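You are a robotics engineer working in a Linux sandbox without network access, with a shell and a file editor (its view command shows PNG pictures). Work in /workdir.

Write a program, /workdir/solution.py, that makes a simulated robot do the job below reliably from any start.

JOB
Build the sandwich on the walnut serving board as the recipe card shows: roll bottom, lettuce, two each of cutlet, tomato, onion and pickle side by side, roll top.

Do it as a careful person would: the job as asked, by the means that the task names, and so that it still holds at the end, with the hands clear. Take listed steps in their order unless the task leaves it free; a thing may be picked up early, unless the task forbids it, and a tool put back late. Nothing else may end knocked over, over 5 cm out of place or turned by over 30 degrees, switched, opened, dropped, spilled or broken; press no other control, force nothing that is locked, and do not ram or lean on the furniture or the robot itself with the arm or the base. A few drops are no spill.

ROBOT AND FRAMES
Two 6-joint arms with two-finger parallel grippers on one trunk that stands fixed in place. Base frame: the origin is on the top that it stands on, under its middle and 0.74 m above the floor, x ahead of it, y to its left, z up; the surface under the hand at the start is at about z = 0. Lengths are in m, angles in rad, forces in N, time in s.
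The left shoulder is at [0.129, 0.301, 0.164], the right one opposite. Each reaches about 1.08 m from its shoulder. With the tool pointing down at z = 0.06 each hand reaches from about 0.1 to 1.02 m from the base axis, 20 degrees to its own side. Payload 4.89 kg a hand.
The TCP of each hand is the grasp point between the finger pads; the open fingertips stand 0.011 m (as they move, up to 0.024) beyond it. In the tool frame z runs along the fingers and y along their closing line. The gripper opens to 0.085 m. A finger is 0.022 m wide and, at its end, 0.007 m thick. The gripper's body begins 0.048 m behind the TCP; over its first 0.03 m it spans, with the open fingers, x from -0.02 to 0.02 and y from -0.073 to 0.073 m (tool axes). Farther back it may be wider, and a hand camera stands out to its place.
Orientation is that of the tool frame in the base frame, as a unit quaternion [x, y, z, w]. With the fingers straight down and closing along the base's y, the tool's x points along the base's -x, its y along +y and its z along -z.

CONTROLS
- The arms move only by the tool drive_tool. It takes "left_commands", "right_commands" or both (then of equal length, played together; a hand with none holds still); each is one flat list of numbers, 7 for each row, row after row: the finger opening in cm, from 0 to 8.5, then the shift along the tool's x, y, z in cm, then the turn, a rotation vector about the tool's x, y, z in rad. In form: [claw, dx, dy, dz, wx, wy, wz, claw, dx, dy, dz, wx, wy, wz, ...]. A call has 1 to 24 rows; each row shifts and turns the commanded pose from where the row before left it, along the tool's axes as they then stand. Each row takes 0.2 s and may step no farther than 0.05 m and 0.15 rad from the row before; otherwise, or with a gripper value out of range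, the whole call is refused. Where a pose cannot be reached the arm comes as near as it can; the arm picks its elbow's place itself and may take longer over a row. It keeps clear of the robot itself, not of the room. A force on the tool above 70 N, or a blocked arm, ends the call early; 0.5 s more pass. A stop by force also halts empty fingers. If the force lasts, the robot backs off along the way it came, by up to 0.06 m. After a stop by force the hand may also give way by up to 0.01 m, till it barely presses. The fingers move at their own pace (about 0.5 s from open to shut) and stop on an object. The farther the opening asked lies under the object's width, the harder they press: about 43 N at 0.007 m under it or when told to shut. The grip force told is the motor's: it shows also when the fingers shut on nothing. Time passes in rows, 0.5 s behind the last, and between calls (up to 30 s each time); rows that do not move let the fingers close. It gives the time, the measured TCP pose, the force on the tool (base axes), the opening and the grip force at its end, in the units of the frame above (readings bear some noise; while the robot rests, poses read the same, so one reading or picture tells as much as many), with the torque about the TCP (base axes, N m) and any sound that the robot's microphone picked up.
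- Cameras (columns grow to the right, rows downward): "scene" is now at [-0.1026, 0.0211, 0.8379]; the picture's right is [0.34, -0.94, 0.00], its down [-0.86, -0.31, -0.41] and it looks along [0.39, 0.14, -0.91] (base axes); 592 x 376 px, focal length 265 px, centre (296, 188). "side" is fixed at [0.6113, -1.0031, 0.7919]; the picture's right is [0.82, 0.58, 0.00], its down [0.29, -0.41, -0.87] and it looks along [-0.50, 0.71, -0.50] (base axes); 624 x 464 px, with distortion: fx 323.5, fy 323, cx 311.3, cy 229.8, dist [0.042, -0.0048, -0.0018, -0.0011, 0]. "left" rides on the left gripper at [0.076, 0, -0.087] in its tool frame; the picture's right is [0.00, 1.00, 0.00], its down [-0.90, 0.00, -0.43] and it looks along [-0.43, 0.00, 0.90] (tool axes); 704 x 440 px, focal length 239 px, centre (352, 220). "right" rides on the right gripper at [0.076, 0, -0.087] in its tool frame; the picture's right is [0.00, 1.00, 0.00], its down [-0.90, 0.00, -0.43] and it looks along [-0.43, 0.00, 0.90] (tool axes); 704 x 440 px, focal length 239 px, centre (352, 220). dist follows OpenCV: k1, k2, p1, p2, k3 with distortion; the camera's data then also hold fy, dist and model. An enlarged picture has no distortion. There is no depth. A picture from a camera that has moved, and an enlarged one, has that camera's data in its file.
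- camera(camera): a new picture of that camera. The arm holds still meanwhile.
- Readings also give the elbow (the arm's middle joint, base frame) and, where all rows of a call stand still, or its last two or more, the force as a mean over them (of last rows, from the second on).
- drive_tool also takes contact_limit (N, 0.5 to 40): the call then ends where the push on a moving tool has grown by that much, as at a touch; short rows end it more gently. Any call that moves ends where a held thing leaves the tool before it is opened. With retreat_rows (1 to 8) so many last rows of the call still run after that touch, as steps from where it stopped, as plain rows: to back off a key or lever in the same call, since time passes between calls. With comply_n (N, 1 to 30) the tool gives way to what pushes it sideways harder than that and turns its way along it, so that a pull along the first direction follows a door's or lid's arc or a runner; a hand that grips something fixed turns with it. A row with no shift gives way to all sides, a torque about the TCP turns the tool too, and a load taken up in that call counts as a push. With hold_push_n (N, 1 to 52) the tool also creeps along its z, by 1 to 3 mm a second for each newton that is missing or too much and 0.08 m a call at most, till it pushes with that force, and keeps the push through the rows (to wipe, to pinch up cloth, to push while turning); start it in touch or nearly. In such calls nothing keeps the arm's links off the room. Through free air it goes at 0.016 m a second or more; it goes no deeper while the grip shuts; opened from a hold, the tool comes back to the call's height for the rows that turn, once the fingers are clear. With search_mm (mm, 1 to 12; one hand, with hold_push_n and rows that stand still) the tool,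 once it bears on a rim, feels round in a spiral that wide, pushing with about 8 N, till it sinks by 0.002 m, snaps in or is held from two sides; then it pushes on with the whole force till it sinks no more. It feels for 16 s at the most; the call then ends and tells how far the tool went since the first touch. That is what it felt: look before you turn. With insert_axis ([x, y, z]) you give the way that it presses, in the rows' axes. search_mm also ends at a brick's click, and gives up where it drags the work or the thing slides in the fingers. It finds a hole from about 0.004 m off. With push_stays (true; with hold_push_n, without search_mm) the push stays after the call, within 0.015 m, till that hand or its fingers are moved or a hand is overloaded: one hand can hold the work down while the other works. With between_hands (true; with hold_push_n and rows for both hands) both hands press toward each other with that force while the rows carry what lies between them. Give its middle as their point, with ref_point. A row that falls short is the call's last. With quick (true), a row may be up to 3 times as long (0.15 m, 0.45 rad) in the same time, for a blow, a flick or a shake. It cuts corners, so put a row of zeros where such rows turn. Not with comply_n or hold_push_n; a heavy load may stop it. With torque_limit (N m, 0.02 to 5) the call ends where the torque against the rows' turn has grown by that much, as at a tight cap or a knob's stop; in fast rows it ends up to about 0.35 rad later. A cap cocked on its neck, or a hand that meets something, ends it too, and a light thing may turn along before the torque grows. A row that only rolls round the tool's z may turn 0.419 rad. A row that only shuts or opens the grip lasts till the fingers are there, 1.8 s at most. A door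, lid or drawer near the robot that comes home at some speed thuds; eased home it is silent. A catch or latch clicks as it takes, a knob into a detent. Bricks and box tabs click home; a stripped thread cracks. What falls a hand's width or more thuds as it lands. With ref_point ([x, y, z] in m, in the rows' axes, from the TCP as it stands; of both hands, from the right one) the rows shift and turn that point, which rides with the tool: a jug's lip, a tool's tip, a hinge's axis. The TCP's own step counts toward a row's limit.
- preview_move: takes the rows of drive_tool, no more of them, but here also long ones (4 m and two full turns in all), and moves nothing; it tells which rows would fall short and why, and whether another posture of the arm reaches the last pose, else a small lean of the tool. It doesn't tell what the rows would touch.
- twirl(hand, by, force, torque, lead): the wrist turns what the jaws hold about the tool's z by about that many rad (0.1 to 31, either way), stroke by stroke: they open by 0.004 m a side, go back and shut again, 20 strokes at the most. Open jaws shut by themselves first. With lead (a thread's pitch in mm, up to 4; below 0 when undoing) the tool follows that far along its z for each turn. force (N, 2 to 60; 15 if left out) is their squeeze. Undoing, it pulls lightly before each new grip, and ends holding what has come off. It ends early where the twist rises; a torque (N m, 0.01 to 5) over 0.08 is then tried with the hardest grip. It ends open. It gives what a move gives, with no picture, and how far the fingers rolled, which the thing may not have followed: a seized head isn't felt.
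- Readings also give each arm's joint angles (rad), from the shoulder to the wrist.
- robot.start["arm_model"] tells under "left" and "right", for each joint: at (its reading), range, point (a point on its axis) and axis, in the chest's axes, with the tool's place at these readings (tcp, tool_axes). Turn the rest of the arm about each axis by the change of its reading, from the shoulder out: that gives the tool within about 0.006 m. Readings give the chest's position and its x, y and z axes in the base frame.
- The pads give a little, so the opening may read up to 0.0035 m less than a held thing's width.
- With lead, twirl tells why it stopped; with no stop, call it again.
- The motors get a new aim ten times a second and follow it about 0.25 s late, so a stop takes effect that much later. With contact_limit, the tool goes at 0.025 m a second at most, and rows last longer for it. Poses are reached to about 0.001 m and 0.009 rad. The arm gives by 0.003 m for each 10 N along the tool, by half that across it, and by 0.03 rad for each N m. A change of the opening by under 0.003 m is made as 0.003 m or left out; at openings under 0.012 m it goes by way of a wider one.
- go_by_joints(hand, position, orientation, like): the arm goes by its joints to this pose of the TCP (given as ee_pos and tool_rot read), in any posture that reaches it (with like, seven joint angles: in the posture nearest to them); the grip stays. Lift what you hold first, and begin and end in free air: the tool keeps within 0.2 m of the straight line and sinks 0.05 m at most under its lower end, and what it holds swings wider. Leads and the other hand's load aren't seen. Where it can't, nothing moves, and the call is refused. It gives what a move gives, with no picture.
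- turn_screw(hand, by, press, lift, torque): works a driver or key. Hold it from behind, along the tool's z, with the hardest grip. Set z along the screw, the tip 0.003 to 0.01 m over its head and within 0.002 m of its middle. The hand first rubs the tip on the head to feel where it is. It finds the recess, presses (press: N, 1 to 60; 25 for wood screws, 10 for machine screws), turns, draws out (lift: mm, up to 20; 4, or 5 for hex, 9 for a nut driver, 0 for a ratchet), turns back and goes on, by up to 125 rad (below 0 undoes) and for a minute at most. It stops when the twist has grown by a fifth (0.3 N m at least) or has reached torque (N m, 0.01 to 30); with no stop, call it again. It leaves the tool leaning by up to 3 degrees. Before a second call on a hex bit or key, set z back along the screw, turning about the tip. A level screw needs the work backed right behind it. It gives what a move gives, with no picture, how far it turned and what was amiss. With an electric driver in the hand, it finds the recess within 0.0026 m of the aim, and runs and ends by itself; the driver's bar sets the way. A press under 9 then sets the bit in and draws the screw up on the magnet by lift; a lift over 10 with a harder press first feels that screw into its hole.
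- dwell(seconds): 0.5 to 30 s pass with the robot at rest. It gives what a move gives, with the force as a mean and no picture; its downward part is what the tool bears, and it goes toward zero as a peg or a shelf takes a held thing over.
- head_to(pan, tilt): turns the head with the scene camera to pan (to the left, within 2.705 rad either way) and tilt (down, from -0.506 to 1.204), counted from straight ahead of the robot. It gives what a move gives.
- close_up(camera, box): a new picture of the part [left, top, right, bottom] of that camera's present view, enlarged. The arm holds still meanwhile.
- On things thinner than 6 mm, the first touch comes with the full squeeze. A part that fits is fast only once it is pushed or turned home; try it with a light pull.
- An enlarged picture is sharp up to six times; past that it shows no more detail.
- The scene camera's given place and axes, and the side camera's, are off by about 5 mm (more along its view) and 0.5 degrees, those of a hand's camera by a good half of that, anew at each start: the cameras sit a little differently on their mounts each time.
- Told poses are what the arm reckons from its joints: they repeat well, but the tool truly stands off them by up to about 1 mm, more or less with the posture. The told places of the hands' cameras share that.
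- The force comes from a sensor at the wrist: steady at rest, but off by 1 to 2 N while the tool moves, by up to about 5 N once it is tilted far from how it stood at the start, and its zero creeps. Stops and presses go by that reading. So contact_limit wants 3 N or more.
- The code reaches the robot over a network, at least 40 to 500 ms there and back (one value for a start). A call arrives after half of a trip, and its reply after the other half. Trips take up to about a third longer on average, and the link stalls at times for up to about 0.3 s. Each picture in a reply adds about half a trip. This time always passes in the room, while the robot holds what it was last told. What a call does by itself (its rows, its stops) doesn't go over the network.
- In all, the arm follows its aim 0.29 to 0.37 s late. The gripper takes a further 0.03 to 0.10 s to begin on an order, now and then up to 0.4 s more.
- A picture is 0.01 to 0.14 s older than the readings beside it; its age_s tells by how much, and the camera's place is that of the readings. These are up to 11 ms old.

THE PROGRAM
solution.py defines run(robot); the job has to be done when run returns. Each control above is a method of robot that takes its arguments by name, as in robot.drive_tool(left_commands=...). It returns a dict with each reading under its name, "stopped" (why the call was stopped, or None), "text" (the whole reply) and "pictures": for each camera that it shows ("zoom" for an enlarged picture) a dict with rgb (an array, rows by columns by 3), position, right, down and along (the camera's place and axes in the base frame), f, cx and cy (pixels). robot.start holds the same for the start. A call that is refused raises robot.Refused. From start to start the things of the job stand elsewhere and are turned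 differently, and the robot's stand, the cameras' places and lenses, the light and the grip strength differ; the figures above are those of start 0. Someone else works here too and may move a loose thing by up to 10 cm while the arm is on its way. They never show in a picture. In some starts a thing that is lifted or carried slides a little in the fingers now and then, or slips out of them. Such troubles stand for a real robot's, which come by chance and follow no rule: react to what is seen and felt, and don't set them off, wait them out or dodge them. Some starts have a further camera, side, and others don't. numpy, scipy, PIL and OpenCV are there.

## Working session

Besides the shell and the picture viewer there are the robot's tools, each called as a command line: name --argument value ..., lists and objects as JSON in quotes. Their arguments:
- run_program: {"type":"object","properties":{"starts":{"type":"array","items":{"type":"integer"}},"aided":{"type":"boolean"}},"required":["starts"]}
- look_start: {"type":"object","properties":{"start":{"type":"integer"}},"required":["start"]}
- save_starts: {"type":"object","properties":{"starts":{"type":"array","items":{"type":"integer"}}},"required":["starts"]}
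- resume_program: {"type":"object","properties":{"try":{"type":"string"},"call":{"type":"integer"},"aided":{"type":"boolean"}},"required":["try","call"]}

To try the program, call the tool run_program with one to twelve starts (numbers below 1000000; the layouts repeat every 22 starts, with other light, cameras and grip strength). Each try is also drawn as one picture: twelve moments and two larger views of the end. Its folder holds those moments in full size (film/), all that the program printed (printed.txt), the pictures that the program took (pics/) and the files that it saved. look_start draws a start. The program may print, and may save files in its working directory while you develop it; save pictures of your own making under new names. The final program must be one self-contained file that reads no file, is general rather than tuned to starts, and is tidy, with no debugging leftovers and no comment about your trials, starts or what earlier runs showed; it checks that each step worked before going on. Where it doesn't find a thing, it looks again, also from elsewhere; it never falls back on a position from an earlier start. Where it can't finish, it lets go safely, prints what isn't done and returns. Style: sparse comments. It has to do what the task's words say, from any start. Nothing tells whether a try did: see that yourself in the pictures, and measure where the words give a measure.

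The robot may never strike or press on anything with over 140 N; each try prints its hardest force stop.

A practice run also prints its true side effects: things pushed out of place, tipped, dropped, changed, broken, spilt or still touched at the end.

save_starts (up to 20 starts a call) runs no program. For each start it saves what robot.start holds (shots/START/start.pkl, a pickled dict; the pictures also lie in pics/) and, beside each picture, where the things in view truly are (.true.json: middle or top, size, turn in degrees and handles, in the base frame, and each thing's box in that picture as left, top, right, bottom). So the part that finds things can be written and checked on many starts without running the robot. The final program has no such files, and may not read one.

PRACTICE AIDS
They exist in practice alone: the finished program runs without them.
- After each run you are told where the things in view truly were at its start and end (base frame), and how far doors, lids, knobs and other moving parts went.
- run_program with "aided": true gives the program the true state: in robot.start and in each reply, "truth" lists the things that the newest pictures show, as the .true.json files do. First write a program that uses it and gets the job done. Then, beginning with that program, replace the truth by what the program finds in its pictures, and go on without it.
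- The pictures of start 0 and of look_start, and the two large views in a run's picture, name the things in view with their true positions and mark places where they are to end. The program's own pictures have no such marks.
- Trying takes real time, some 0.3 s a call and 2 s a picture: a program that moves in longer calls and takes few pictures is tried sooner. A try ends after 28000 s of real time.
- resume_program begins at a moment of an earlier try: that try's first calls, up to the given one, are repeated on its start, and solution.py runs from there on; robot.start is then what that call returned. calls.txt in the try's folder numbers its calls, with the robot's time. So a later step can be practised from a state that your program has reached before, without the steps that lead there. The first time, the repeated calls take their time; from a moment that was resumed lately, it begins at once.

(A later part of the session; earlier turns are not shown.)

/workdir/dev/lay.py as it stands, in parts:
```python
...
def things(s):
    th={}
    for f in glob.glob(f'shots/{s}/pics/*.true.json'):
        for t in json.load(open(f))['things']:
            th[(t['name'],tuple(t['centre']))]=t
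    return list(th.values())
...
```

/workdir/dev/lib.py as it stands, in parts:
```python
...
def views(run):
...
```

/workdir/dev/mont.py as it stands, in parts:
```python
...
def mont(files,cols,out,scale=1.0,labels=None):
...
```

```bash
cd /workdir; ls; ls src dev runs; wc -l src/*; cat src/a_head.py src/b_kinds.py; head -c 1500 src/b_palette.py
```

```text
dev
pics
runs
shots
solution.py
src
start0
dev:
base.py
cal.py
col.py
data.py
e1.py
e2.py
e3.py
e4.py
e5.py
fing.py
lay.py
lib.py
m1.png
m2.png
mont.py
pal.py
pal2.py
pix.pkl
sum.py
t1.py
t2.py
t3.py

runs:
003_start0
004_start0
005_start0
006_start0
007_start8
008_start22
008_start24
008_start25
008_start28
008_start39
008_start41

src:
a_head.py
b_kinds.py
b_palette.py
c_view.py
c_vision.py
d_arm.py
   88 src/a_head.py
   42 src/b_kinds.py
   14 src/b_palette.py
  125 src/c_view.py
  179 src/c_vision.py
   87 src/d_arm.py
  535 total
"""Builds the cutlet sandwich of the recipe card on the walnut serving board."""
from dataclasses import dataclass, replace

import cv2
import numpy as np
from scipy import ndimage
from scipy.optimize import least_squares
from scipy.spatial import ConvexHull
from scipy.spatial.transform import Rotation

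UP = np.array([0.0, 0.0, 1.0])
DOWN = np.diag([-1.0, 1.0, -1.0])
FULL_OPENING = 0.085
FINGER_HALF_WIDTH = 0.011
FINGER_THICKNESS = 0.007
WRIST_OFFSET = 0.134
WRIST_TO_TCP = 0.242


class Trouble(Exception):
    """A step did not work out."""


def turn(vector):
    return Rotation.from_rotvec(vector).as_matrix()


def turn_of(matrix):
    return Rotation.from_matrix(matrix).as_rotvec()


def yawed(angle):
    return turn(UP * angle)


def wrap(angle, period=2 * np.pi):
    return (angle + period / 2) % period - period / 2


def lean_of(normal):
    """The shortest turn that takes the vertical to this direction."""
    axis = np.cross(UP, normal)
    size = np.linalg.norm(axis)
    return axis * (np.arctan2(size, normal[2]) / size if size > 1e-9 else 0.0)


def fingertip(opening):
    """How far the fingertips stand beyond the TCP."""
    return np.sqrt(0.05715 ** 2 - (0.0376 - (FULL_OPENING - opening) / 2) ** 2) - 0.0325


@dataclass(frozen=True, eq=False)
class Pose:
    p: np.ndarray
    R: np.ndarray

    def __matmul__(self, other):
        return Pose(self.p + self.R @ other.p, self.R @ other.R)

    def inverse(self):
        return Pose(-self.R.T @ self.p, self.R.T)

    def apply(self, points):
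        return np.asarray(points) @ self.R.T + self.p

    def shifted(self, by):
        return Pose(self.p + by, self.R)

    def at_height(self, z):
        return Pose(np.array([self.p[0], self.p[1], z]), self.R)

    @property
    def yaw(self):
        return np.arctan2(self.R[1, 0], self.R[0, 0])

    @property
    def tilt(self):
        return np.arccos(min(1.0, abs(self.R[2, 2])))


def level(x, y, z, yaw=0.0):
    return Pose(np.array([x, y, z], float), yawed(yaw))


def hand_down(x, y, z, yaw=0.0):
    return Pose(np.array([x, y, z], float), yawed(yaw) @ DOWN)


@dataclass(frozen=True, eq=False)
class Kind:
    """Size, shape, look and handling of one sort of thing. Its x is its long axis, its origin its middle."""
    name: str
    length: float
    width: float
    height: float
    squareness: float       # exponent of the superellipse that is its outline
    profile: tuple          # (share of the height from the middle, inset) of that outline
    looks: dict             # how much each colour of the palette speaks for it
    squeeze: float = 0.0    # how far under its width the fingers close
    hold: float = 0.0       # the least grip force that counts as a hold

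    @property
    def is_round(self):
        return self.length == self.width

    def outline(self, inset=0.0, count=48):
        angle = np.linspace(0, 2 * np.pi, count, endpoint=False)
        rim = np.column_stack([np.cos(angle), np.sin(angle)])
        rim /= np.linalg.norm(rim, self.squareness, axis=1, keepdims=True)
        return rim * [self.length / 2 - inset, self.width / 2 - inset]

    def surface(self):
        rings = [(self.outline(inset), share * self.height) for share, inset in self.profile]
        return np.vstack([np.column_stack([ring, np.full(len(ring), z)]) for ring, z in rings])


SLAB = ((-0.5, 0.0), (0.5, 0.0))
BOARD = Kind("serving board", 0.250, 0.130, 0.016, 40, ((-0.45, 0.0), (0.4, 0.0)), {"walnut": 1, "crust": 0.5})
ROLL_BOTTOM = Kind("roll bottom", 0.180, 0.058, 0.020, 2.8, ((-0.5, 0.006), (-0.1, 0.0), (0.45, 0.0)),
                   {"crumb": 1, "white": 0.6, "crust": 0.4}, 0.010, 1.2)
LETTUCE = Kind("lettuce leaf", 0.145, 0.073, 0.003, 2.6, ((0.0, 0.0),), {"lettuce": 1, "pickle": 0.3}, 0.012)
CUTLET = Kind("cutlet", 0.085, 0.055, 0.016, 2.5, ((-0.5, 0.005), (-0.2, 0.0), (0.2, 0.0), (0.5, 0.005)),
              {"cutlet": 1, "crust": 0.3}, 0.005, 2.0)
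TOMATO = Kind("tomato slice", 0.052, 0.052, 0.009, 2, SLAB, {"tomato": 1}, 0.006, 1.0)
ONION = Kind("onion slice", 0.048, 0.048, 0.009, 2, SLAB, {"onion": 1}, 0.0035, 1.0)
PICKLE = Kind("pickle chip", 0.036, 0.036, 0.009, 2, SLAB, {"pickle": 1}, 0.0045, 1.0)
ROLL_TOP = Kind("roll top", 0.180, 0.058, 0.026, 2.8, ((-0.5, 0.0), (-0.1, 0.001), (0.25, 0.007), (0.5, 0.020)),
                {"crust": 1, "crumb": 0.5, "cutlet": 0.5}, 0.012, 1.2)
FOODS = (ROLL_BOTTOM, ROLL_TOP, LETTUCE, CUTLET, TOMATO, ONION, PICKLE)

TINT_SPREAD = np.array([0.075, 0.04, 0.15], np.float32)
PALETTE = {
    "table": [(77, 90, 81), (96, 112, 101), (111, 127, 113), (118, 137, 126)],
    "white": [(142, 139, 135), (171, 172, 169), (217, 220, 218)],
    "other": [(27, 29, 29), (60, 62, 64), (85, 88, 91), (84, 104, 125), (122, 126, 132)],
    "walnut": [(45, 37, 30), (102, 76, 63), (105, 86, 79)],
    "crumb": [(101, 82, 51), (176, 161, 138), (205, 193, 168)],
    "crust": [(110, 82, 51), (150, 104, 69), (161, 119, 87)],
    "cutlet": [(91, 75, 52), (144, 99, 48), (171, 123, 69)],
    "lettuce": [(138, 170, 105), (142, 178, 102), (164, 196, 130)],
    "tomato": [(153, 52, 34), (199, 81, 58), (181, 88, 74), (196, 129, 122)],
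    "onion": [(72, 43, 66), (77, 69, 75), (169, 147, 167), (214, 195, 213)],
    "pickle": [(51, 62, 35), (140, 149, 73), (138, 145, 114), (164, 166, 102)],
}
```

```bash
cd /workdir; cat src/c_view.py src/c_vision.py
```

```text
TABLE_COLOUR = np.array([99.0, 114.0, 103.0], np.float32)
HAND_CAMERA = Pose(np.array([0.0762, 0.0, -0.0872]), np.array([[0, -0.9027, -0.4303], [1, 0, 0], [0, -0.4303, 0.9027]]))


def sample(image, pixels, outside=np.nan):
    flat = pixels.reshape(-1, 2)
    return ndimage.map_coordinates(image, flat.T[::-1], order=1, cval=outside).reshape(pixels.shape[:-1])


def tints(rgb):
    """Warmth, greenness and brightness of colours."""
    r, g, b = np.moveaxis(np.log(np.asarray(rgb, np.float32) + 12), -1, 0)
    return np.stack([r - b, g - (r + b) / 2, (r + g + b) / 3], axis=-1)


def balanced(rgb):
    """The picture with the table's green brought to its standard colour."""
    pixels = rgb[::3, ::3].reshape(-1, 3)
    tint = tints(pixels)[:, :2]
    middle = tints(TABLE_COLOUR)[:2]
    for spread in ((0.2, 0.05), (0.15, 0.04), (0.12, 0.03)):
        near = np.linalg.norm((tint - middle) / spread, axis=1) < 1
        if near.sum() < 100:
            return rgb
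        middle = np.median(tint[near], axis=0)
    return rgb * (TABLE_COLOUR / np.median(pixels[near], axis=0))


def hand_parts(opening):
    """Corner points of the gripper's convex parts in the tool frame."""
    def slab(half_x, ys, z):
        return [[x, y, z] for x in (-half_x, half_x) for y in ys]

    tip, gap = fingertip(opening), opening / 2
    finger = (slab(0.011, (gap, gap + 0.008), tip) + slab(0.011, (gap, gap + 0.016), tip - 0.012)
              + slab(0.012, (gap, gap + 0.020), tip - 0.040))
    links = slab(0.020, (gap + 0.002, gap + 0.032), tip - 0.040) + slab(0.020, (0.006, 0.073), -0.078)
    palm = slab(0.030, (-0.040, 0.040), -0.063) + slab(0.035, (-0.040, 0.040), -0.085)
    return [np.array(part) * [1, side, 1] for part in (finger, links) for side in (1, -1)] + [np.array(palm)]


class View:
    """A picture with its camera, and how well each pixel matches each colour of the palette."""

    def __init__(self, picture, mount, opening=None):
        axes = np.column_stack([picture["right"], picture["down"], picture["along"]])
        self.told = Pose(np.array(picture["position"]), Rotation.from_matrix(axes).as_matrix())
        self.mount, self.opening = mount, opening
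        self.f = picture["f"]
        self.centre = np.array([picture["cx"], picture["cy"]]) - 0.5
        self.rgb = balanced(cv2.GaussianBlur(picture["rgb"].astype(np.float32), (0, 0), 0.7))
        self.grey = self.rgb.mean(axis=2)
        tint = tints(self.rgb) / TINT_SPREAD
        likeness = {name: sum((1 + ((tint - swatch) ** 2).sum(axis=2) / 8) ** -6 for swatch in tints(swatches) / TINT_SPREAD)
                    for name, swatches in PALETTE.items()}
        total = sum(likeness.values())
        self.colours = {name: value / total for name, value in likeness.items()}

    @property
    def camera(self):
        return self.told @ Pose(self.mount, np.eye(3))

    def pixels(self, local):
        return self.f * local[..., :2] / np.maximum(local[..., 2:], 1e-3) + self.centre

    def project(self, points):
        return self.pixels(self.camera.inverse().apply(points))

    def covered(self, local):
        """The pixels that a convex body covers, given by points in the camera's frame."""
        mask = np.zeros(self.grey.shape, np.uint8)
        pixels = np.clip(self.pixels(local), -2e4, 2e4).astype(np.int32)
        if local[:, 2].max() > 0.01:
            cv2.fillConvexPoly(mask, cv2.convexHull(pixels), 1)
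        return mask > 0

    @property
    def hand(self):
        """The pixels that the camera's own gripper hides."""
        mask = np.zeros(self.grey.shape, bool)
        if self.opening is not None:
            for part in hand_parts(self.opening):
                mask |= self.covered(HAND_CAMERA.inverse().apply(part) - self.mount)
        return ndimage.binary_dilation(mask, iterations=2)

    def share(self, looks, gain=1.0):
        image = sum(min(1.0, gain * weight) * self.colours[name] for name, weight in looks.items())
        return np.where(self.hand, np.nan, image)


def mount_error(view, opening):
    """How far the hand camera sits off its told place, from the edges of the dark finger pads."""
    tip = fingertip(opening)
    points, outward = [], []
    for y in (-opening / 2, opening / 2):
        for z in np.linspace(tip - 0.030, tip - 0.006, 12):
            points += [[-FINGER_HALF_WIDTH, y, z], [FINGER_HALF_WIDTH, y, z]]
            outward += [[-1, 0, 0], [1, 0, 0]]
        for x in np.linspace(-0.006, 0.006, 10):
            points.append([x, y, tip])
            outward.append([0, 0, 1])
    local = HAND_CAMERA.inverse().apply(points)

    def drift(direction):
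        return view.pixels(local + 1e-3 * np.array(direction) @ HAND_CAMERA.R) - view.pixels(local)

    normal = drift(np.cross(outward, [0, 1, 0]))[:, ::-1] * [1, -1]
    normal *= (np.sign((drift(outward) * normal).sum(axis=1)) / np.linalg.norm(normal, axis=1))[:, None]
    grey = view.grey
    pad = np.percentile(grey[-60:], 25)
    best = np.zeros(3)
    for step, reach, gap in ((0.0015, 11, 2.5), (0.0005, 4, 1.2), (0.00015, 4, 0.8)):
        shifts = best + step * (np.indices([2 * reach + 1] * 3).reshape(3, -1).T - reach)
        edge = view.pixels(local - shifts[:, None])
        outer, inner = sample(grey, edge + gap * normal, pad), sample(grey, edge - gap * normal, pad)
        if gap > 2:
            score = np.clip((outer - inner) / (inner + 5), -0.3, 0.6) - 0.2 * np.clip(inner / pad - 1.5, 0, 2)
        else:
            edge = view.pixels(local - best)
            contrast = sample(grey, edge + 3 * normal, pad) - sample(grey, edge - 3 * normal, pad)
            score = (outer - inner) / np.maximum(contrast, 15)
        best = shifts[score.mean(axis=1).argmax()]
    return best


@dataclass(frozen=True, eq=False)
class Piece:
    kind: Kind
    pose: Pose
    score: float = 0.0

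    def covers(self, point, margin=0.0):
        local = self.pose.inverse().apply(point)[..., :2] / (np.array([self.kind.length, self.kind.width]) / 2 + margin)
        return np.linalg.norm(local, self.kind.squareness, axis=-1) < 1

    @property
    def top(self):
        return self.pose.apply(self.kind.surface())[:, 2].max()


class Card:
    """The recipe card: a wedge whose foot is the y axis of its pose and that leans back along x."""
    HALF_WIDTH, HEIGHT, DEPTH, LEAN = 0.21, 0.265, 0.193, 0.53

    def __init__(self, pose):
        self.pose = pose
        self.corners = pose.apply([[x, y, z] for y in (-self.HALF_WIDTH - 0.015, self.HALF_WIDTH + 0.015) for x, z in (
            (0, 0), (self.DEPTH, 0), (self.DEPTH, self.HEIGHT + 0.01), (self.LEAN * self.HEIGHT, self.HEIGHT + 0.01))])

    def gap(self, points):
        x, y, z = self.pose.inverse().apply(points).T
        face = (self.LEAN * z - x) / np.hypot(1, self.LEAN)
        return np.max([face, np.abs(y) - self.HALF_WIDTH - 0.01, z - self.HEIGHT - 0.01], axis=0).min()


class Plan:
    """A grid on a level plane, to see pictures as from straight above."""

    def __init__(self, low, high, cell):
        self.cell = cell
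        self.xy = np.stack(np.meshgrid(*(np.arange(a, b, cell) for a, b in zip(low, high)), indexing="ij"), axis=-1)

    def draw(self, view, image, z):
        return sample(image, view.project(np.dstack([self.xy, np.full(self.xy.shape[:2], z)])))

    def stencil(self, radius):
        steps = np.arange(-np.ceil(radius / self.cell), np.ceil(radius / self.cell) + 1) * self.cell
        return np.stack(np.meshgrid(steps, steps, [0.0], indexing="ij"), axis=-1)[:, :, 0]

    @staticmethod
    def mean(drawing, stencil, least_seen):
        """The drawing's mean under the stencil at each place; what is unseen beyond a share counts as 0."""
        weights = (stencil / stencil.sum()).astype(np.float32)
        total, seen = (cv2.filter2D(image.astype(np.float32), -1, weights, borderType=cv2.BORDER_CONSTANT)
                       for image in (np.nan_to_num(drawing), np.isfinite(drawing)))
        return total / np.maximum(seen, least_seen)


TABLE = Plan((-0.12, -0.82), (0.76, 0.88), 0.004)


def find_card(views):
    def fused(name):
        drawings = np.array([TABLE.draw(view, view.share({name: 1}), 0.0) for view in views])
        seen = np.isfinite(drawings).sum(axis=0)
        return np.where(seen > 0, np.nansum(drawings, axis=0) / np.maximum(seen, 1), np.nan)

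    white, green = fused("white"), fused("table")
    stencil = TABLE.stencil(Card.HALF_WIDTH + 0.04)
    best = (0.0, None)
    for yaw in np.radians(np.arange(-40, 40.1, 1.0)):
        x, y, _ = np.moveaxis(stencil @ yawed(yaw), -1, 0)
        along = np.abs(y) < Card.HALF_WIDTH
        behind, before = along & (x > 0) & (x < 0.016), along & (x < 0) & (x > -0.016)
        beside = (x > 0) & (x < 0.016) & ~along & (np.abs(y) < Card.HALF_WIDTH + 0.03)
        score = TABLE.mean(white, behind, 0.8) + TABLE.mean(green, before, 0.8) + 0.1 * TABLE.mean(green, beside, 0.5)
        at = np.unravel_index(score.argmax(), score.shape)
        if score[at] > best[0]:
            best = (score[at], level(*TABLE.xy[at], 0.0, yaw))
    return Card(best[1]) if best[0] > 1.65 else None


def spot(view, kind, card, plan=TABLE, z=None):
    """Rough places where the picture shows something of this kind's colour and shape, the best first."""
    z = kind.height * 0.7 + 0.004 if z is None else z
    image = view.share(kind.looks)
    image[view.covered(view.camera.inverse().apply(card.corners))] = np.nan
    drawing = plan.draw(view, image, z)
    stencil = plan.stencil(np.hypot(kind.length, kind.width) / 2 + 0.02)
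    yaws = np.linspace(0, np.pi, 1 if kind.is_round else 24, endpoint=False)
    scores = []
    for yaw in yaws:
        shape = Piece(kind, level(0, 0, 0, yaw))
        ring = shape.covers(stencil, 0.016) & ~shape.covers(stencil, 0.005)
        scores.append(plan.mean(drawing, shape.covers(stencil, -0.002), 0.85) - plan.mean(drawing, ring, 0.3))
    score, turned = np.max(scores, axis=0), np.argmax(scores, axis=0)
    found = []
    while score.max() > 0.4 and len(found) < 5:
        at = np.unravel_index(score.argmax(), score.shape)
        found.append(Piece(kind, level(*plan.xy[at], z, yaws[turned[at]]), score[at]))
        score[found[-1].covers(np.dstack([plan.xy, np.full(score.shape, z)]), 0.4 * kind.width)] = 0
    return found


def outline_edges(view, image, piece, reach):
    """Points of the piece's outline, their normals in the picture, and how far out along these its edge is seen."""
    surface = piece.kind.surface()
    pixels = view.project(piece.pose.apply(surface))
    ring = ConvexHull(pixels).vertices
    ring = np.append(ring, ring[0])
    sides = np.diff(pixels[ring], axis=0)
    marks = np.concatenate([[0], np.cumsum(np.linalg.norm(sides, axis=1))])
    at = (np.arange(72) + 0.5) / 72 * marks[-1]
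    points = np.column_stack([np.interp(at, marks, column) for column in surface[ring].T])
    normals = sides[np.searchsorted(marks, at) - 1][:, ::-1] * [1, -1]
    normals /= np.linalg.norm(normals, axis=1, keepdims=True)
    middle = view.project(piece.pose.apply(points))
    steps = np.arange(-reach - 3, reach + 3.01, 0.25)
    profile = sample(image, middle[:, None] + steps[:, None] * normals[:, None])
    kernel = -np.arange(-12, 13) * np.exp(-np.arange(-12, 13) ** 2 / 60)
    drop = np.nan_to_num(ndimage.correlate1d(profile, kernel / kernel[:12].sum(), axis=1)[:, 12:-12])
    steps = steps[12:-12]
    best = (drop * (1 - 0.4 * (steps / reach) ** 2)).argmax(axis=1)
    offsets = np.where(drop[np.arange(len(best)), best] > 0.3, steps[best], np.nan)
    visible = np.isfinite(profile[:, np.abs(np.arange(profile.shape[1]) - profile.shape[1] // 2) <= 12]).all(axis=1)
    return points[visible], middle[visible], normals[visible], offsets[visible]


def nudge(pose, by):
    return pose @ Pose(np.array(by[:3], float), turn(by[3:6]))


def fit_outline(piece, views, freedom, reaches=(12, 7, 4, 3)):
    """Fits the piece's outline to the pictures. freedom: how far it may shift and turn in its own axes."""
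    images = [view.share(piece.kind.looks, gain=2.0) for view in views]
    start, freedom, change = piece.pose, np.append(freedom, 1.0), np.zeros(7)
    for reach in reaches:
        edges = [outline_edges(view, image, piece, reach) for view, image in zip(views, images)]

        def misses(change):
            pose = nudge(start, change * freedom)
            return np.concatenate([((view.project(pose.apply(points)) - middle) * normals).sum(axis=1) + change[6] - offsets
                                   for view, (points, middle, normals, offsets) in zip(views, edges)])

        def cost(change):
            miss = np.nan_to_num(misses(change)) / (reach / 4)
            return np.append(np.sign(miss) * np.sqrt(np.log1p(miss ** 2)), 0.7 * change)

        change = least_squares(cost, change, max_nfev=15).x
        piece = replace(piece, pose=nudge(start, change * freedom))
    miss = np.abs(misses(change))
    allowed = max(1.5, 0.02 * piece.kind.length * views[0].f / np.linalg.norm(piece.pose.p - views[0].camera.p))
    return replace(piece, score=(miss < allowed).sum() / max(len(miss), 40 * len(views)))


def fit_face(piece, views):
    """Height and tilt of the piece's top face, from where its pattern lies in two pictures."""
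    kind = piece.kind
    grid = Plan((-kind.length / 2, -kind.width / 2), (kind.length / 2, kind.width / 2), 0.0008).xy.reshape(-1, 2)
    face = np.column_stack([grid, np.full(len(grid), kind.height / 2)])
    face = face[Piece(kind, level(0, 0, 0)).covers(face, -0.002 - kind.profile[-1][1])]
    across = np.cross(views[1].camera.p - views[0].camera.p, UP)
    across /= np.linalg.norm(across)
    top = Pose(UP * kind.height / 2, np.eye(3))

    def moved(change):
        return nudge(piece.pose @ top, [0, 0, change[0] * 0.001, change[1] * 0.03, change[2] * 0.03, 0]) @ top.inverse()

    def difference(change):
        points = moved(change).apply(face)
        a, b = (sample(image, view.project(points + across * side * change[3] * 0.0002), 0.0)
                for view, image, side in zip(views, patterns, (1, -1)))
        return (a / max(np.linalg.norm(a), 1e-6) - b / max(np.linalg.norm(b), 1e-6))

    change = np.zeros(4)
    for blur in (1.6, 0.6):
        patterns = [np.tanh(8 * (cv2.GaussianBlur(np.log(view.grey + 5), (0, 0), blur)
                                 - cv2.GaussianBlur(np.log(view.grey + 5), (0, 0), 3 * blur))) * ~view.hand for view in views]
        starts = [change] if blur < 1 else [np.array([0, a, b, 0.0]) for a in range(-6, 7, 3) for b in range(-6, 7, 3)]
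        change = min(starts, key=lambda guess: np.linalg.norm(difference(guess)))
        change = least_squares(lambda guess: np.append(difference(guess), 0.003 * guess), change, max_nfev=20).x
    return replace(piece, pose=moved(change), score=1 - np.linalg.norm(difference(change)) ** 2 / 2)
```

```bash
cd /workdir; cat src/d_arm.py dev/lib.py dev/data.py dev/lay.py dev/t3.py dev/mont.py dev/e5.py
```

```text
class Arm:
    """Moves one arm through lists of TCP poses."""

    def __init__(self, robot, side):
        self.robot, self.side = robot, side
        self.sign = 1 if side == "left" else -1
        self.base = np.array(robot.start["arm_model"][side]["point"][0][:2])
        self.opening = FULL_OPENING
        self.mount = np.zeros(6)
        self.read(robot.start)

    def read(self, reply):
        side = self.side
        self.pose = Pose(np.array(reply[side + "_ee_pos"]), Rotation.from_quat(reply[side + "_tool_rot"]).as_matrix())
        self.width = reply[side + "_gripper_width"]
        self.grip_force = reply[side + "_grasp_force"]

    def heading(self, pose):
        """Where the arm points when its hand has this pose."""
        dx, dy = (pose.p - WRIST_TO_TCP * pose.R[:, 2])[:2] - self.base
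        return np.arctan2(dy, dx) + self.sign * np.arcsin(min(1.0, WRIST_OFFSET / np.hypot(dx, dy)))

    def wrist(self, pose):
        """The hand's lean, and its turn counted from the arm's heading."""
        lean = lean_of(-pose.R[:, 2])
        upright = Pose(pose.p, turn(-lean) @ pose.R @ DOWN)
        return lean, wrap(upright.yaw - self.heading(pose))

    def sweep(self, start, end, height):
        """Poses from start to end that go round the arm's base and keep the wrist within its range."""
        (lean0, twist0), (lean1, twist1) = self.wrist(start), self.wrist(end)
        keep_out = min(0.33, *(np.linalg.norm(pose.p[:2] - self.base) for pose in (start, end)))
        count = int(np.clip(max(np.linalg.norm(end.p - start.p) / 0.05, abs(twist1 - twist0) / 0.5), 2, 7))
        poses = []
        for s in np.linspace(0, 1, count + 1):
            out = ((1 - s) * start.p + s * end.p)[:2] - self.base
            xy = self.base + out * max(1.0, keep_out / np.linalg.norm(out))
            lean = turn((1 - s) * lean0 + s * lean1)
            pose = Pose(np.array([*xy, height(xy, s)]), lean @ DOWN)
            poses.append(Pose(pose.p, lean @ yawed(self.heading(pose) + (1 - s) * twist0 + s * twist1) @ DOWN))
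        return poses + [end]

    def commands(self, poses):
        rows, last = [], self.pose
        for pose in poses:
            step = last.inverse() @ pose
            rows += [self.opening * 100, *(step.p * 100), *turn_of(step.R)]
            last = pose
        return {self.side + "_commands": [float(value) for value in rows]}

    def reaches(self, poses):
        try:
            reply = self.robot.preview_move(**self.commands(poses))
        except self.robot.Refused:
            return False
        return "fall short" not in reply["text"]

    def follow(self, poses, speed=0.22, **options):
        """Drives through the poses, easing in and out. Returns why it stopped early, or None."""
        poses = [self.pose] + list(poses)
        steps = [a.inverse() @ b for a, b in zip(poses, poses[1:])]
        costs = [max(np.linalg.norm(s.p) / (0.2 * speed), np.linalg.norm(turn_of(s.R)) / 0.14, 1e-6) for s in steps]
        marks = np.concatenate([[0], np.cumsum(costs)])
        count = int(np.ceil(marks[-1])) + (marks[-1] > 2)
        pace = np.ones(count)
        pace[[0, -1]] = 0.5
        rows = []
        for mark in np.cumsum(pace) / pace.sum() * marks[-1]:
            i = min(np.searchsorted(marks, mark), len(steps)) - 1
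            s = (mark - marks[i]) / costs[i]
            rows.append(poses[i] @ Pose(steps[i].p * s, turn(turn_of(steps[i].R) * s)))
        while rows:
            size = int(np.ceil(len(rows) / np.ceil(len(rows) / 24)))
            reply = self.robot.drive_tool(**self.commands(rows[:size]), **options)
            self.read(reply)
            if reply["stopped"]:
                return reply["stopped"]
            if np.linalg.norm(self.pose.p - rows[size - 1].p) > 0.005:
                return "the arm fell short"
            rows = rows[size:]
        return None

    def set_opening(self, opening):
        self.opening = min(opening, FULL_OPENING)
        self.read(self.robot.drive_tool(**self.commands([self.pose])))


import sys,glob,os,pickle,json,time
sys.path.insert(0,'/workdir/dev')
from data import load; from mont import mont
PARTS=sorted(glob.glob('/workdir/src/[a-z]_*.py'))
for _p in PARTS: exec(compile(open(_p).read(),_p,'exec'),globals())
KN={'roll bottom':ROLL_BOTTOM,'roll top':ROLL_TOP,'lettuce leaf':LETTUCE,'fried cutlet':CUTLET,'tomato slice':TOMATO,'red onion slice':ONION,'pickle chip':PICKLE,'walnut serving board':BOARD}
def tpose(t):
    if t['name']=='lettuce leaf':
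        c=np.array(t['own_corners']); d=c[0]+c[3]-c[1]-c[2]; return level(*t['centre'],np.arctan2(d[1],d[0]))
    return level(*t['centre'],np.radians(t.get('yaw',0)+(90 if t['name']=='fried cutlet' else 0)))
def views(run):
    log=load(run)
    for e in log: e['view']=View(e['pic'],np.zeros(3),e['w'])
    for side in('left','right'):
        es=[e for e in log if e['side']==side]
        ms=[mount_error(e['view'],e['w']) for e in es if e['w']>.084][:6]
        if not ms: continue
        m=np.median(ms,0)
        for e in es: e['view'].mount=m; e['ms']=ms
    return log
def hull(view,kind,pose):
    uv=view.project(pose.apply(kind.surface())); return uv[ConvexHull(uv).vertices]
def crop(view,kind,pose,S=4,half=(60,45),extra=()):
    c=view.project(pose.p); M=np.array([[S,0,S*(half[0]-c[0])],[0,S,S*(half[1]-c[1])]])
    im=cv2.warpAffine(np.clip(view.rgb[:,:,::-1]*1.2,0,255).astype(np.uint8),M,(int(2*half[0]*S),int(2*half[1]*S)),flags=cv2.INTER_CUBIC)
    for p,col in((pose,(0,255,255)),*extra):
        for q in (hull(view,kind,p)@M[:,:2].T+M[:,2]): cv2.circle(im,(int(round(q[0])),int(round(q[1]))),1,col,-1)
    return im
import glob,json,pickle,cv2,numpy as np,os
def load(run):
    log=pickle.load(open(run+'/log.pkl','rb'))
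    fs=[f for f in sorted(glob.glob(run+'/pics/*.png'),key=lambda f:int(os.path.basename(f).split('_')[0])) if not os.path.basename(f).startswith('000')]
    assert len(fs)==len(log),(run,len(fs),len(log))
    for e,f in zip(log,fs):
        c=json.load(open(f[:-4]+'.json'))
        e['pic']={k:(np.array(v) if isinstance(v,list) else v) for k,v in c.items()}
        e['pic']['rgb']=cv2.imread(f)[:,:,::-1].copy(); e['file']=f
    return log
import json,glob,pickle,cv2,numpy as np,sys
sys.path.insert(0,'dev')
from mont import mont
def things(s):
    th={}
    for f in glob.glob(f'shots/{s}/pics/*.true.json'):
        for t in json.load(open(f))['things']:
            th[(t['name'],tuple(t['centre']))]=t
    return list(th.values())
if __name__=='__main__':
  ims=[]
  S=300
  P=lambda x,y:(int((0.8-y)*S),int((0.8-x)*S))
  col={'roll b':(150,220,255),'roll t':(0,120,220),'lettuc':(0,255,0),'fried ':(0,160,255),'tomato':(0,0,255),'red on':(255,100,255),'pickle':(0,200,150)}
  for s in range(22):
    im=np.zeros((int(0.9*S),int(1.5*S),3),np.uint8)
    cv2.rectangle(im,(0,0),(im.shape[1]-1,im.shape[0]-1),(60,60,60))
    for y in(.42,-.42): cv2.circle(im,P(.06,y),int(.075*S),(255,150,100),1)
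    for t in things(s):
        c=col.get(t['name'][:6],(200,200,200))
        if 'size' in t:
            a=np.radians(t['yaw']);u=np.array([np.cos(a),np.sin(a)]);v=np.array([-u[1],u[0]])
            pts=[np.array(t['centre'][:2])+u*i*t['size'][0]/2+v*j*t['size'][1]/2 for i,j in[(1,1),(1,-1),(-1,-1),(-1,1)]]
        else: pts=t['own_corners']
        if t['name'][:3] in('tom','red','pic'): cv2.circle(im,P(*t['centre'][:2]),int(t['size'][0]/2*S),c,1)
        else: cv2.polylines(im,[np.array([P(p[0],p[1]) for p in pts])],True,c,1)
    ims.append(im)
  mont(ims,4,'dev/m1.png',1.0,list(range(22)))
  import collections
  d=collections.defaultdict(list)
  for s in range(22):
    st=pickle.load(open(f'shots/{s}/start.pkl','rb'))
    print(s,len(st['pictures']),st['left_ee_pos'],st['right_ee_pos'],st['left_tool_rot'],st['right_tool_rot'],st['pictures']['left']['f'],len(things(s)))
    for t in things(s): d[t['name']].append(t['centre']+[t.get('tilt',0)]+t.get('size',[0,0,0]))
  for k,v in d.items(): print(k,len(v),np.min(v,0),np.max(v,0))
from lib import *
for r in sorted(glob.glob('runs/008*')):
    log=views(r); t0=time.time()
    card=find_card([e['view'] for e in log[:2]]); tc=[t for t in log[0]['truth']+log[1]['truth'] if t['name']=='recipe card'][0]
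    T=level(*tc['centre'][:2],0,np.radians(tc['yaw']+90))@level(-.0965,0,0); d=T.inverse()@card.pose
    print(r,'card',(d.p*1000).round(),np.degrees(d.yaw).round(1),'%.1fs'%(time.time()-t0))
    for e in log[:2]:
        s='';t0=time.time()
        for n,k in KN.items():
            ts=[np.array(t['centre'][:2]) for t in e['truth'] if t['name']==n]
            s+=f' {n[:3]}{n[-2:]}{len(ts)}:'+','.join(f"{p.score:.2f}"+('' if ts and min(np.linalg.norm(t-p.pose.p[:2]) for t in ts)<.02 else '!') for p in spot(e['view'],k,card))
        print('  ',s,'%.1fs'%(time.time()-t0))
    for a,b in zip(log[2::2],log[3::2]):
        if a['tag']!=b['tag']: break
        k=KN[a['tag']]; vs=[a['view'],b['view']]; mid=(a['pose'][0]+b['pose'][0])/2
        t=min([t for t in a['truth'] if t['name']==a['tag']],key=lambda t:np.linalg.norm(np.array(t['centre'][:2])-mid[:2])); T=tpose(t)
        t0=time.time()
        c=[spot(v,k,card,Plan(T.p[:2]-.15,T.p[:2]+.15,.002)) for v in vs]
        c=[min(x,key=lambda p:np.linalg.norm(p.pose.p-T.p)) for x in c]
        p=Piece(k,Pose((c[0].pose.p+c[1].pose.p)/2,c[0].pose.R))
        p=fit_outline(p,vs,[.02,.02,.02,.3,.3,0 if k.is_round else .3])
        f=lambda p:f"{((p.pose.p-T.p)*1000).round(1)} yaw {0 if k.is_round else np.degrees(wrap(p.pose.yaw-T.yaw,np.pi)):.1f} tilt {np.degrees(p.pose.tilt):.1f} q {p.score:.2f}"
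        s=f(p)
        if k not in(BOARD,):
            q=fit_face(p,vs); s+='  | '+f(q)
        print('    ',k.name[:8].ljust(8),t.get('tilt'),'%.2f'%c[0].score,s,'%.1fs'%(time.time()-t0))
import sys,cv2,numpy as np
def mont(files,cols,out,scale=1.0,labels=None):
    ims=[cv2.imread(f) if isinstance(f,str) else f for f in files]
    ims=[cv2.resize(i,None,fx=scale,fy=scale,interpolation=cv2.INTER_AREA if scale<1 else cv2.INTER_CUBIC) for i in ims]
    h=max(i.shape[0] for i in ims);w=max(i.shape[1] for i in ims)
    rows=(len(ims)+cols-1)//cols
    M=np.zeros((rows*h,cols*w,3),np.uint8)
    for k,i in enumerate(ims):
        r,c=divmod(k,cols)
        M[r*h:r*h+i.shape[0],c*w:c*w+i.shape[1]]=i
        if labels: cv2.putText(M,str(labels[k]),(c*w+4,r*h+16),0,0.55,(0,255,255),1)
    cv2.imwrite(out,M)
if __name__=='__main__':
    fs=sys.argv[4:]
    mont(fs,int(sys.argv[2]),sys.argv[1],float(sys.argv[3]),[f.split('/')[-1] for f in fs])
import pickle
def run(robot):
    L,R=Arm(robot,'left'),Arm(robot,'right'); log=[]
    def go(a,pose,z=None):
        z0=a.pose.p[2]; z1=pose.p[2]
        path=a.sweep(a.pose,pose,lambda xy,s: z if z else (1-s)*z0+s*z1)
        if not a.reaches(path): print('unreachable',a.side,pose.p.round(3)); return False
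        r=a.follow(path)
        if r: print(a.side,pose.p,r)
        return True
    def snap(a,tag):
        r=robot.camera(camera=a.side); log.append(dict(tag=tag,side=a.side,pose=(a.pose.p,a.pose.R),w=a.width,truth=r['truth'])); return r['truth']
    seen={}
    for a in (L,R):
        a.follow([a.pose.at_height(0.40)])
        go(a,hand_down(0.40,0.62*a.sign,0.35))
    for a in (L,R):
        go(a,hand_down(0.27,0.33*a.sign,0.45),0.42)
        for t in snap(a,'survey'): seen[t['name'],tuple(t['centre'])]=t
        go(a,hand_down(0.40,0.62*a.sign,0.35))
    for a,names in ((L,['roll bottom','roll top','fried cutlet','walnut serving board']),(R,['lettuce leaf','tomato slice','red onion slice','pickle chip'])):
        for n in names:
            c=[t for t in seen.values() if t['name']==n]
            c.sort(key=lambda t:-t.get('tilt',0))
            for t in c[:2 if n=='fried cutlet' else 1]:
                xy=np.array(t['centre'][:2]); d=xy-a.base; yaw=np.arctan2(d[1],d[0]); r=np.linalg.norm(d)
                fwd=max(0.04,0.27-r); z=0.14 if 'board' not in n else 0.2
                for side in (-0.045,0.045):
                    p=np.array([*xy,z])+yawed(yaw)@[fwd,side,0]
                    if go(a,hand_down(*p,yaw),0.16 if side<0 else None): snap(a,n)
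        go(a,hand_down(0.40,0.62*a.sign,0.35))
    pickle.dump(log,open('log.pkl','wb'))
```

```bash
cd /workdir; sed -i "s/tc=\[t for t in log\[0\]\['truth'\]+log\[1\]\['truth'\] if/tc=[t for t in things(int(r.split('start')[1])%22) if/; s/^from lib import \*/from lib import *\nfrom lay import things/" dev/t3.py; time python3 dev/t3.py
```

```text
Traceback (most recent call last):
  File "/workdir/dev/t3.py", line 6, in <module>
    T=level(*tc['centre'][:2],0,np.radians(tc['yaw']+90))@level(-.0965,0,0); d=T.inverse()@card.pose
                                                                                           ^^^^^^^^^
AttributeError: 'NoneType' object has no attribute 'pose'

real	0m10.769s
user	0m9.775s
sys	0m0.722s
```

```bash
cd /workdir; cat > dev/t4.py <<'E'
from lib import *
from lay import things
ims=[]
for r in sorted(glob.glob('runs/008*')):
    log=views(r)
    tc=[t for t in things(int(r.split('start')[1])%22) if t['name']=='recipe card'][0]
    print(r,tc)
    for e in log[:2]:
        ims.append(np.clip(e['view'].rgb[:,:,::-1],0,255).astype(np.uint8))
mont(ims[:8],2,'dev/m1.png',1.0)
E
python3 dev/t4.py
```

```text
runs/008_start22 {'name': 'recipe card', 'centre': [0.646, 0.134, 0.133], 'size': [0.42, 0.193, 0.265], 'yaw': -89.0, 'tilt': 0, 'foot_top_z': [0.0, 0.265], 'box': [0, 155, 226, 440]}
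runs/008_start24 {'name': 'recipe card', 'centre': [0.61, 0.187, 0.133], 'size': [0.42, 0.193, 0.265], 'yaw': -88.0, 'tilt': 0, 'foot_top_z': [0.0, 0.265], 'box': [0, 77, 294, 264]}
runs/008_start25 {'name': 'recipe card', 'centre': [0.644, 0.122, 0.133], 'size': [0.42, 0.193, 0.265], 'yaw': -95.0, 'tilt': 0, 'foot_top_z': [0.0, 0.265], 'box': [0, 213, 275, 440]}
runs/008_start28 {'name': 'recipe card', 'centre': [0.651, -0.144, 0.133], 'size': [0.42, 0.193, 0.265], 'yaw': -89.0, 'tilt': 0, 'foot_top_z': [0.0, 0.265], 'box': [0, 169, 307, 427]}
runs/008_start39 {'name': 'recipe card', 'centre': [0.631, 0.258, 0.133], 'size': [0.42, 0.193, 0.265], 'yaw': -100.0, 'tilt': 0, 'foot_top_z': [0.0, 0.265], 'box': [0, 183, 305, 420]}
runs/008_start41 {'name': 'recipe card', 'centre': [0.537, 0.291, 0.133], 'size': [0.42, 0.193, 0.265], 'yaw': -88.0, 'tilt': 0, 'foot_top_z': [0.0, 0.265], 'box': [0, 240, 227, 440]}
```

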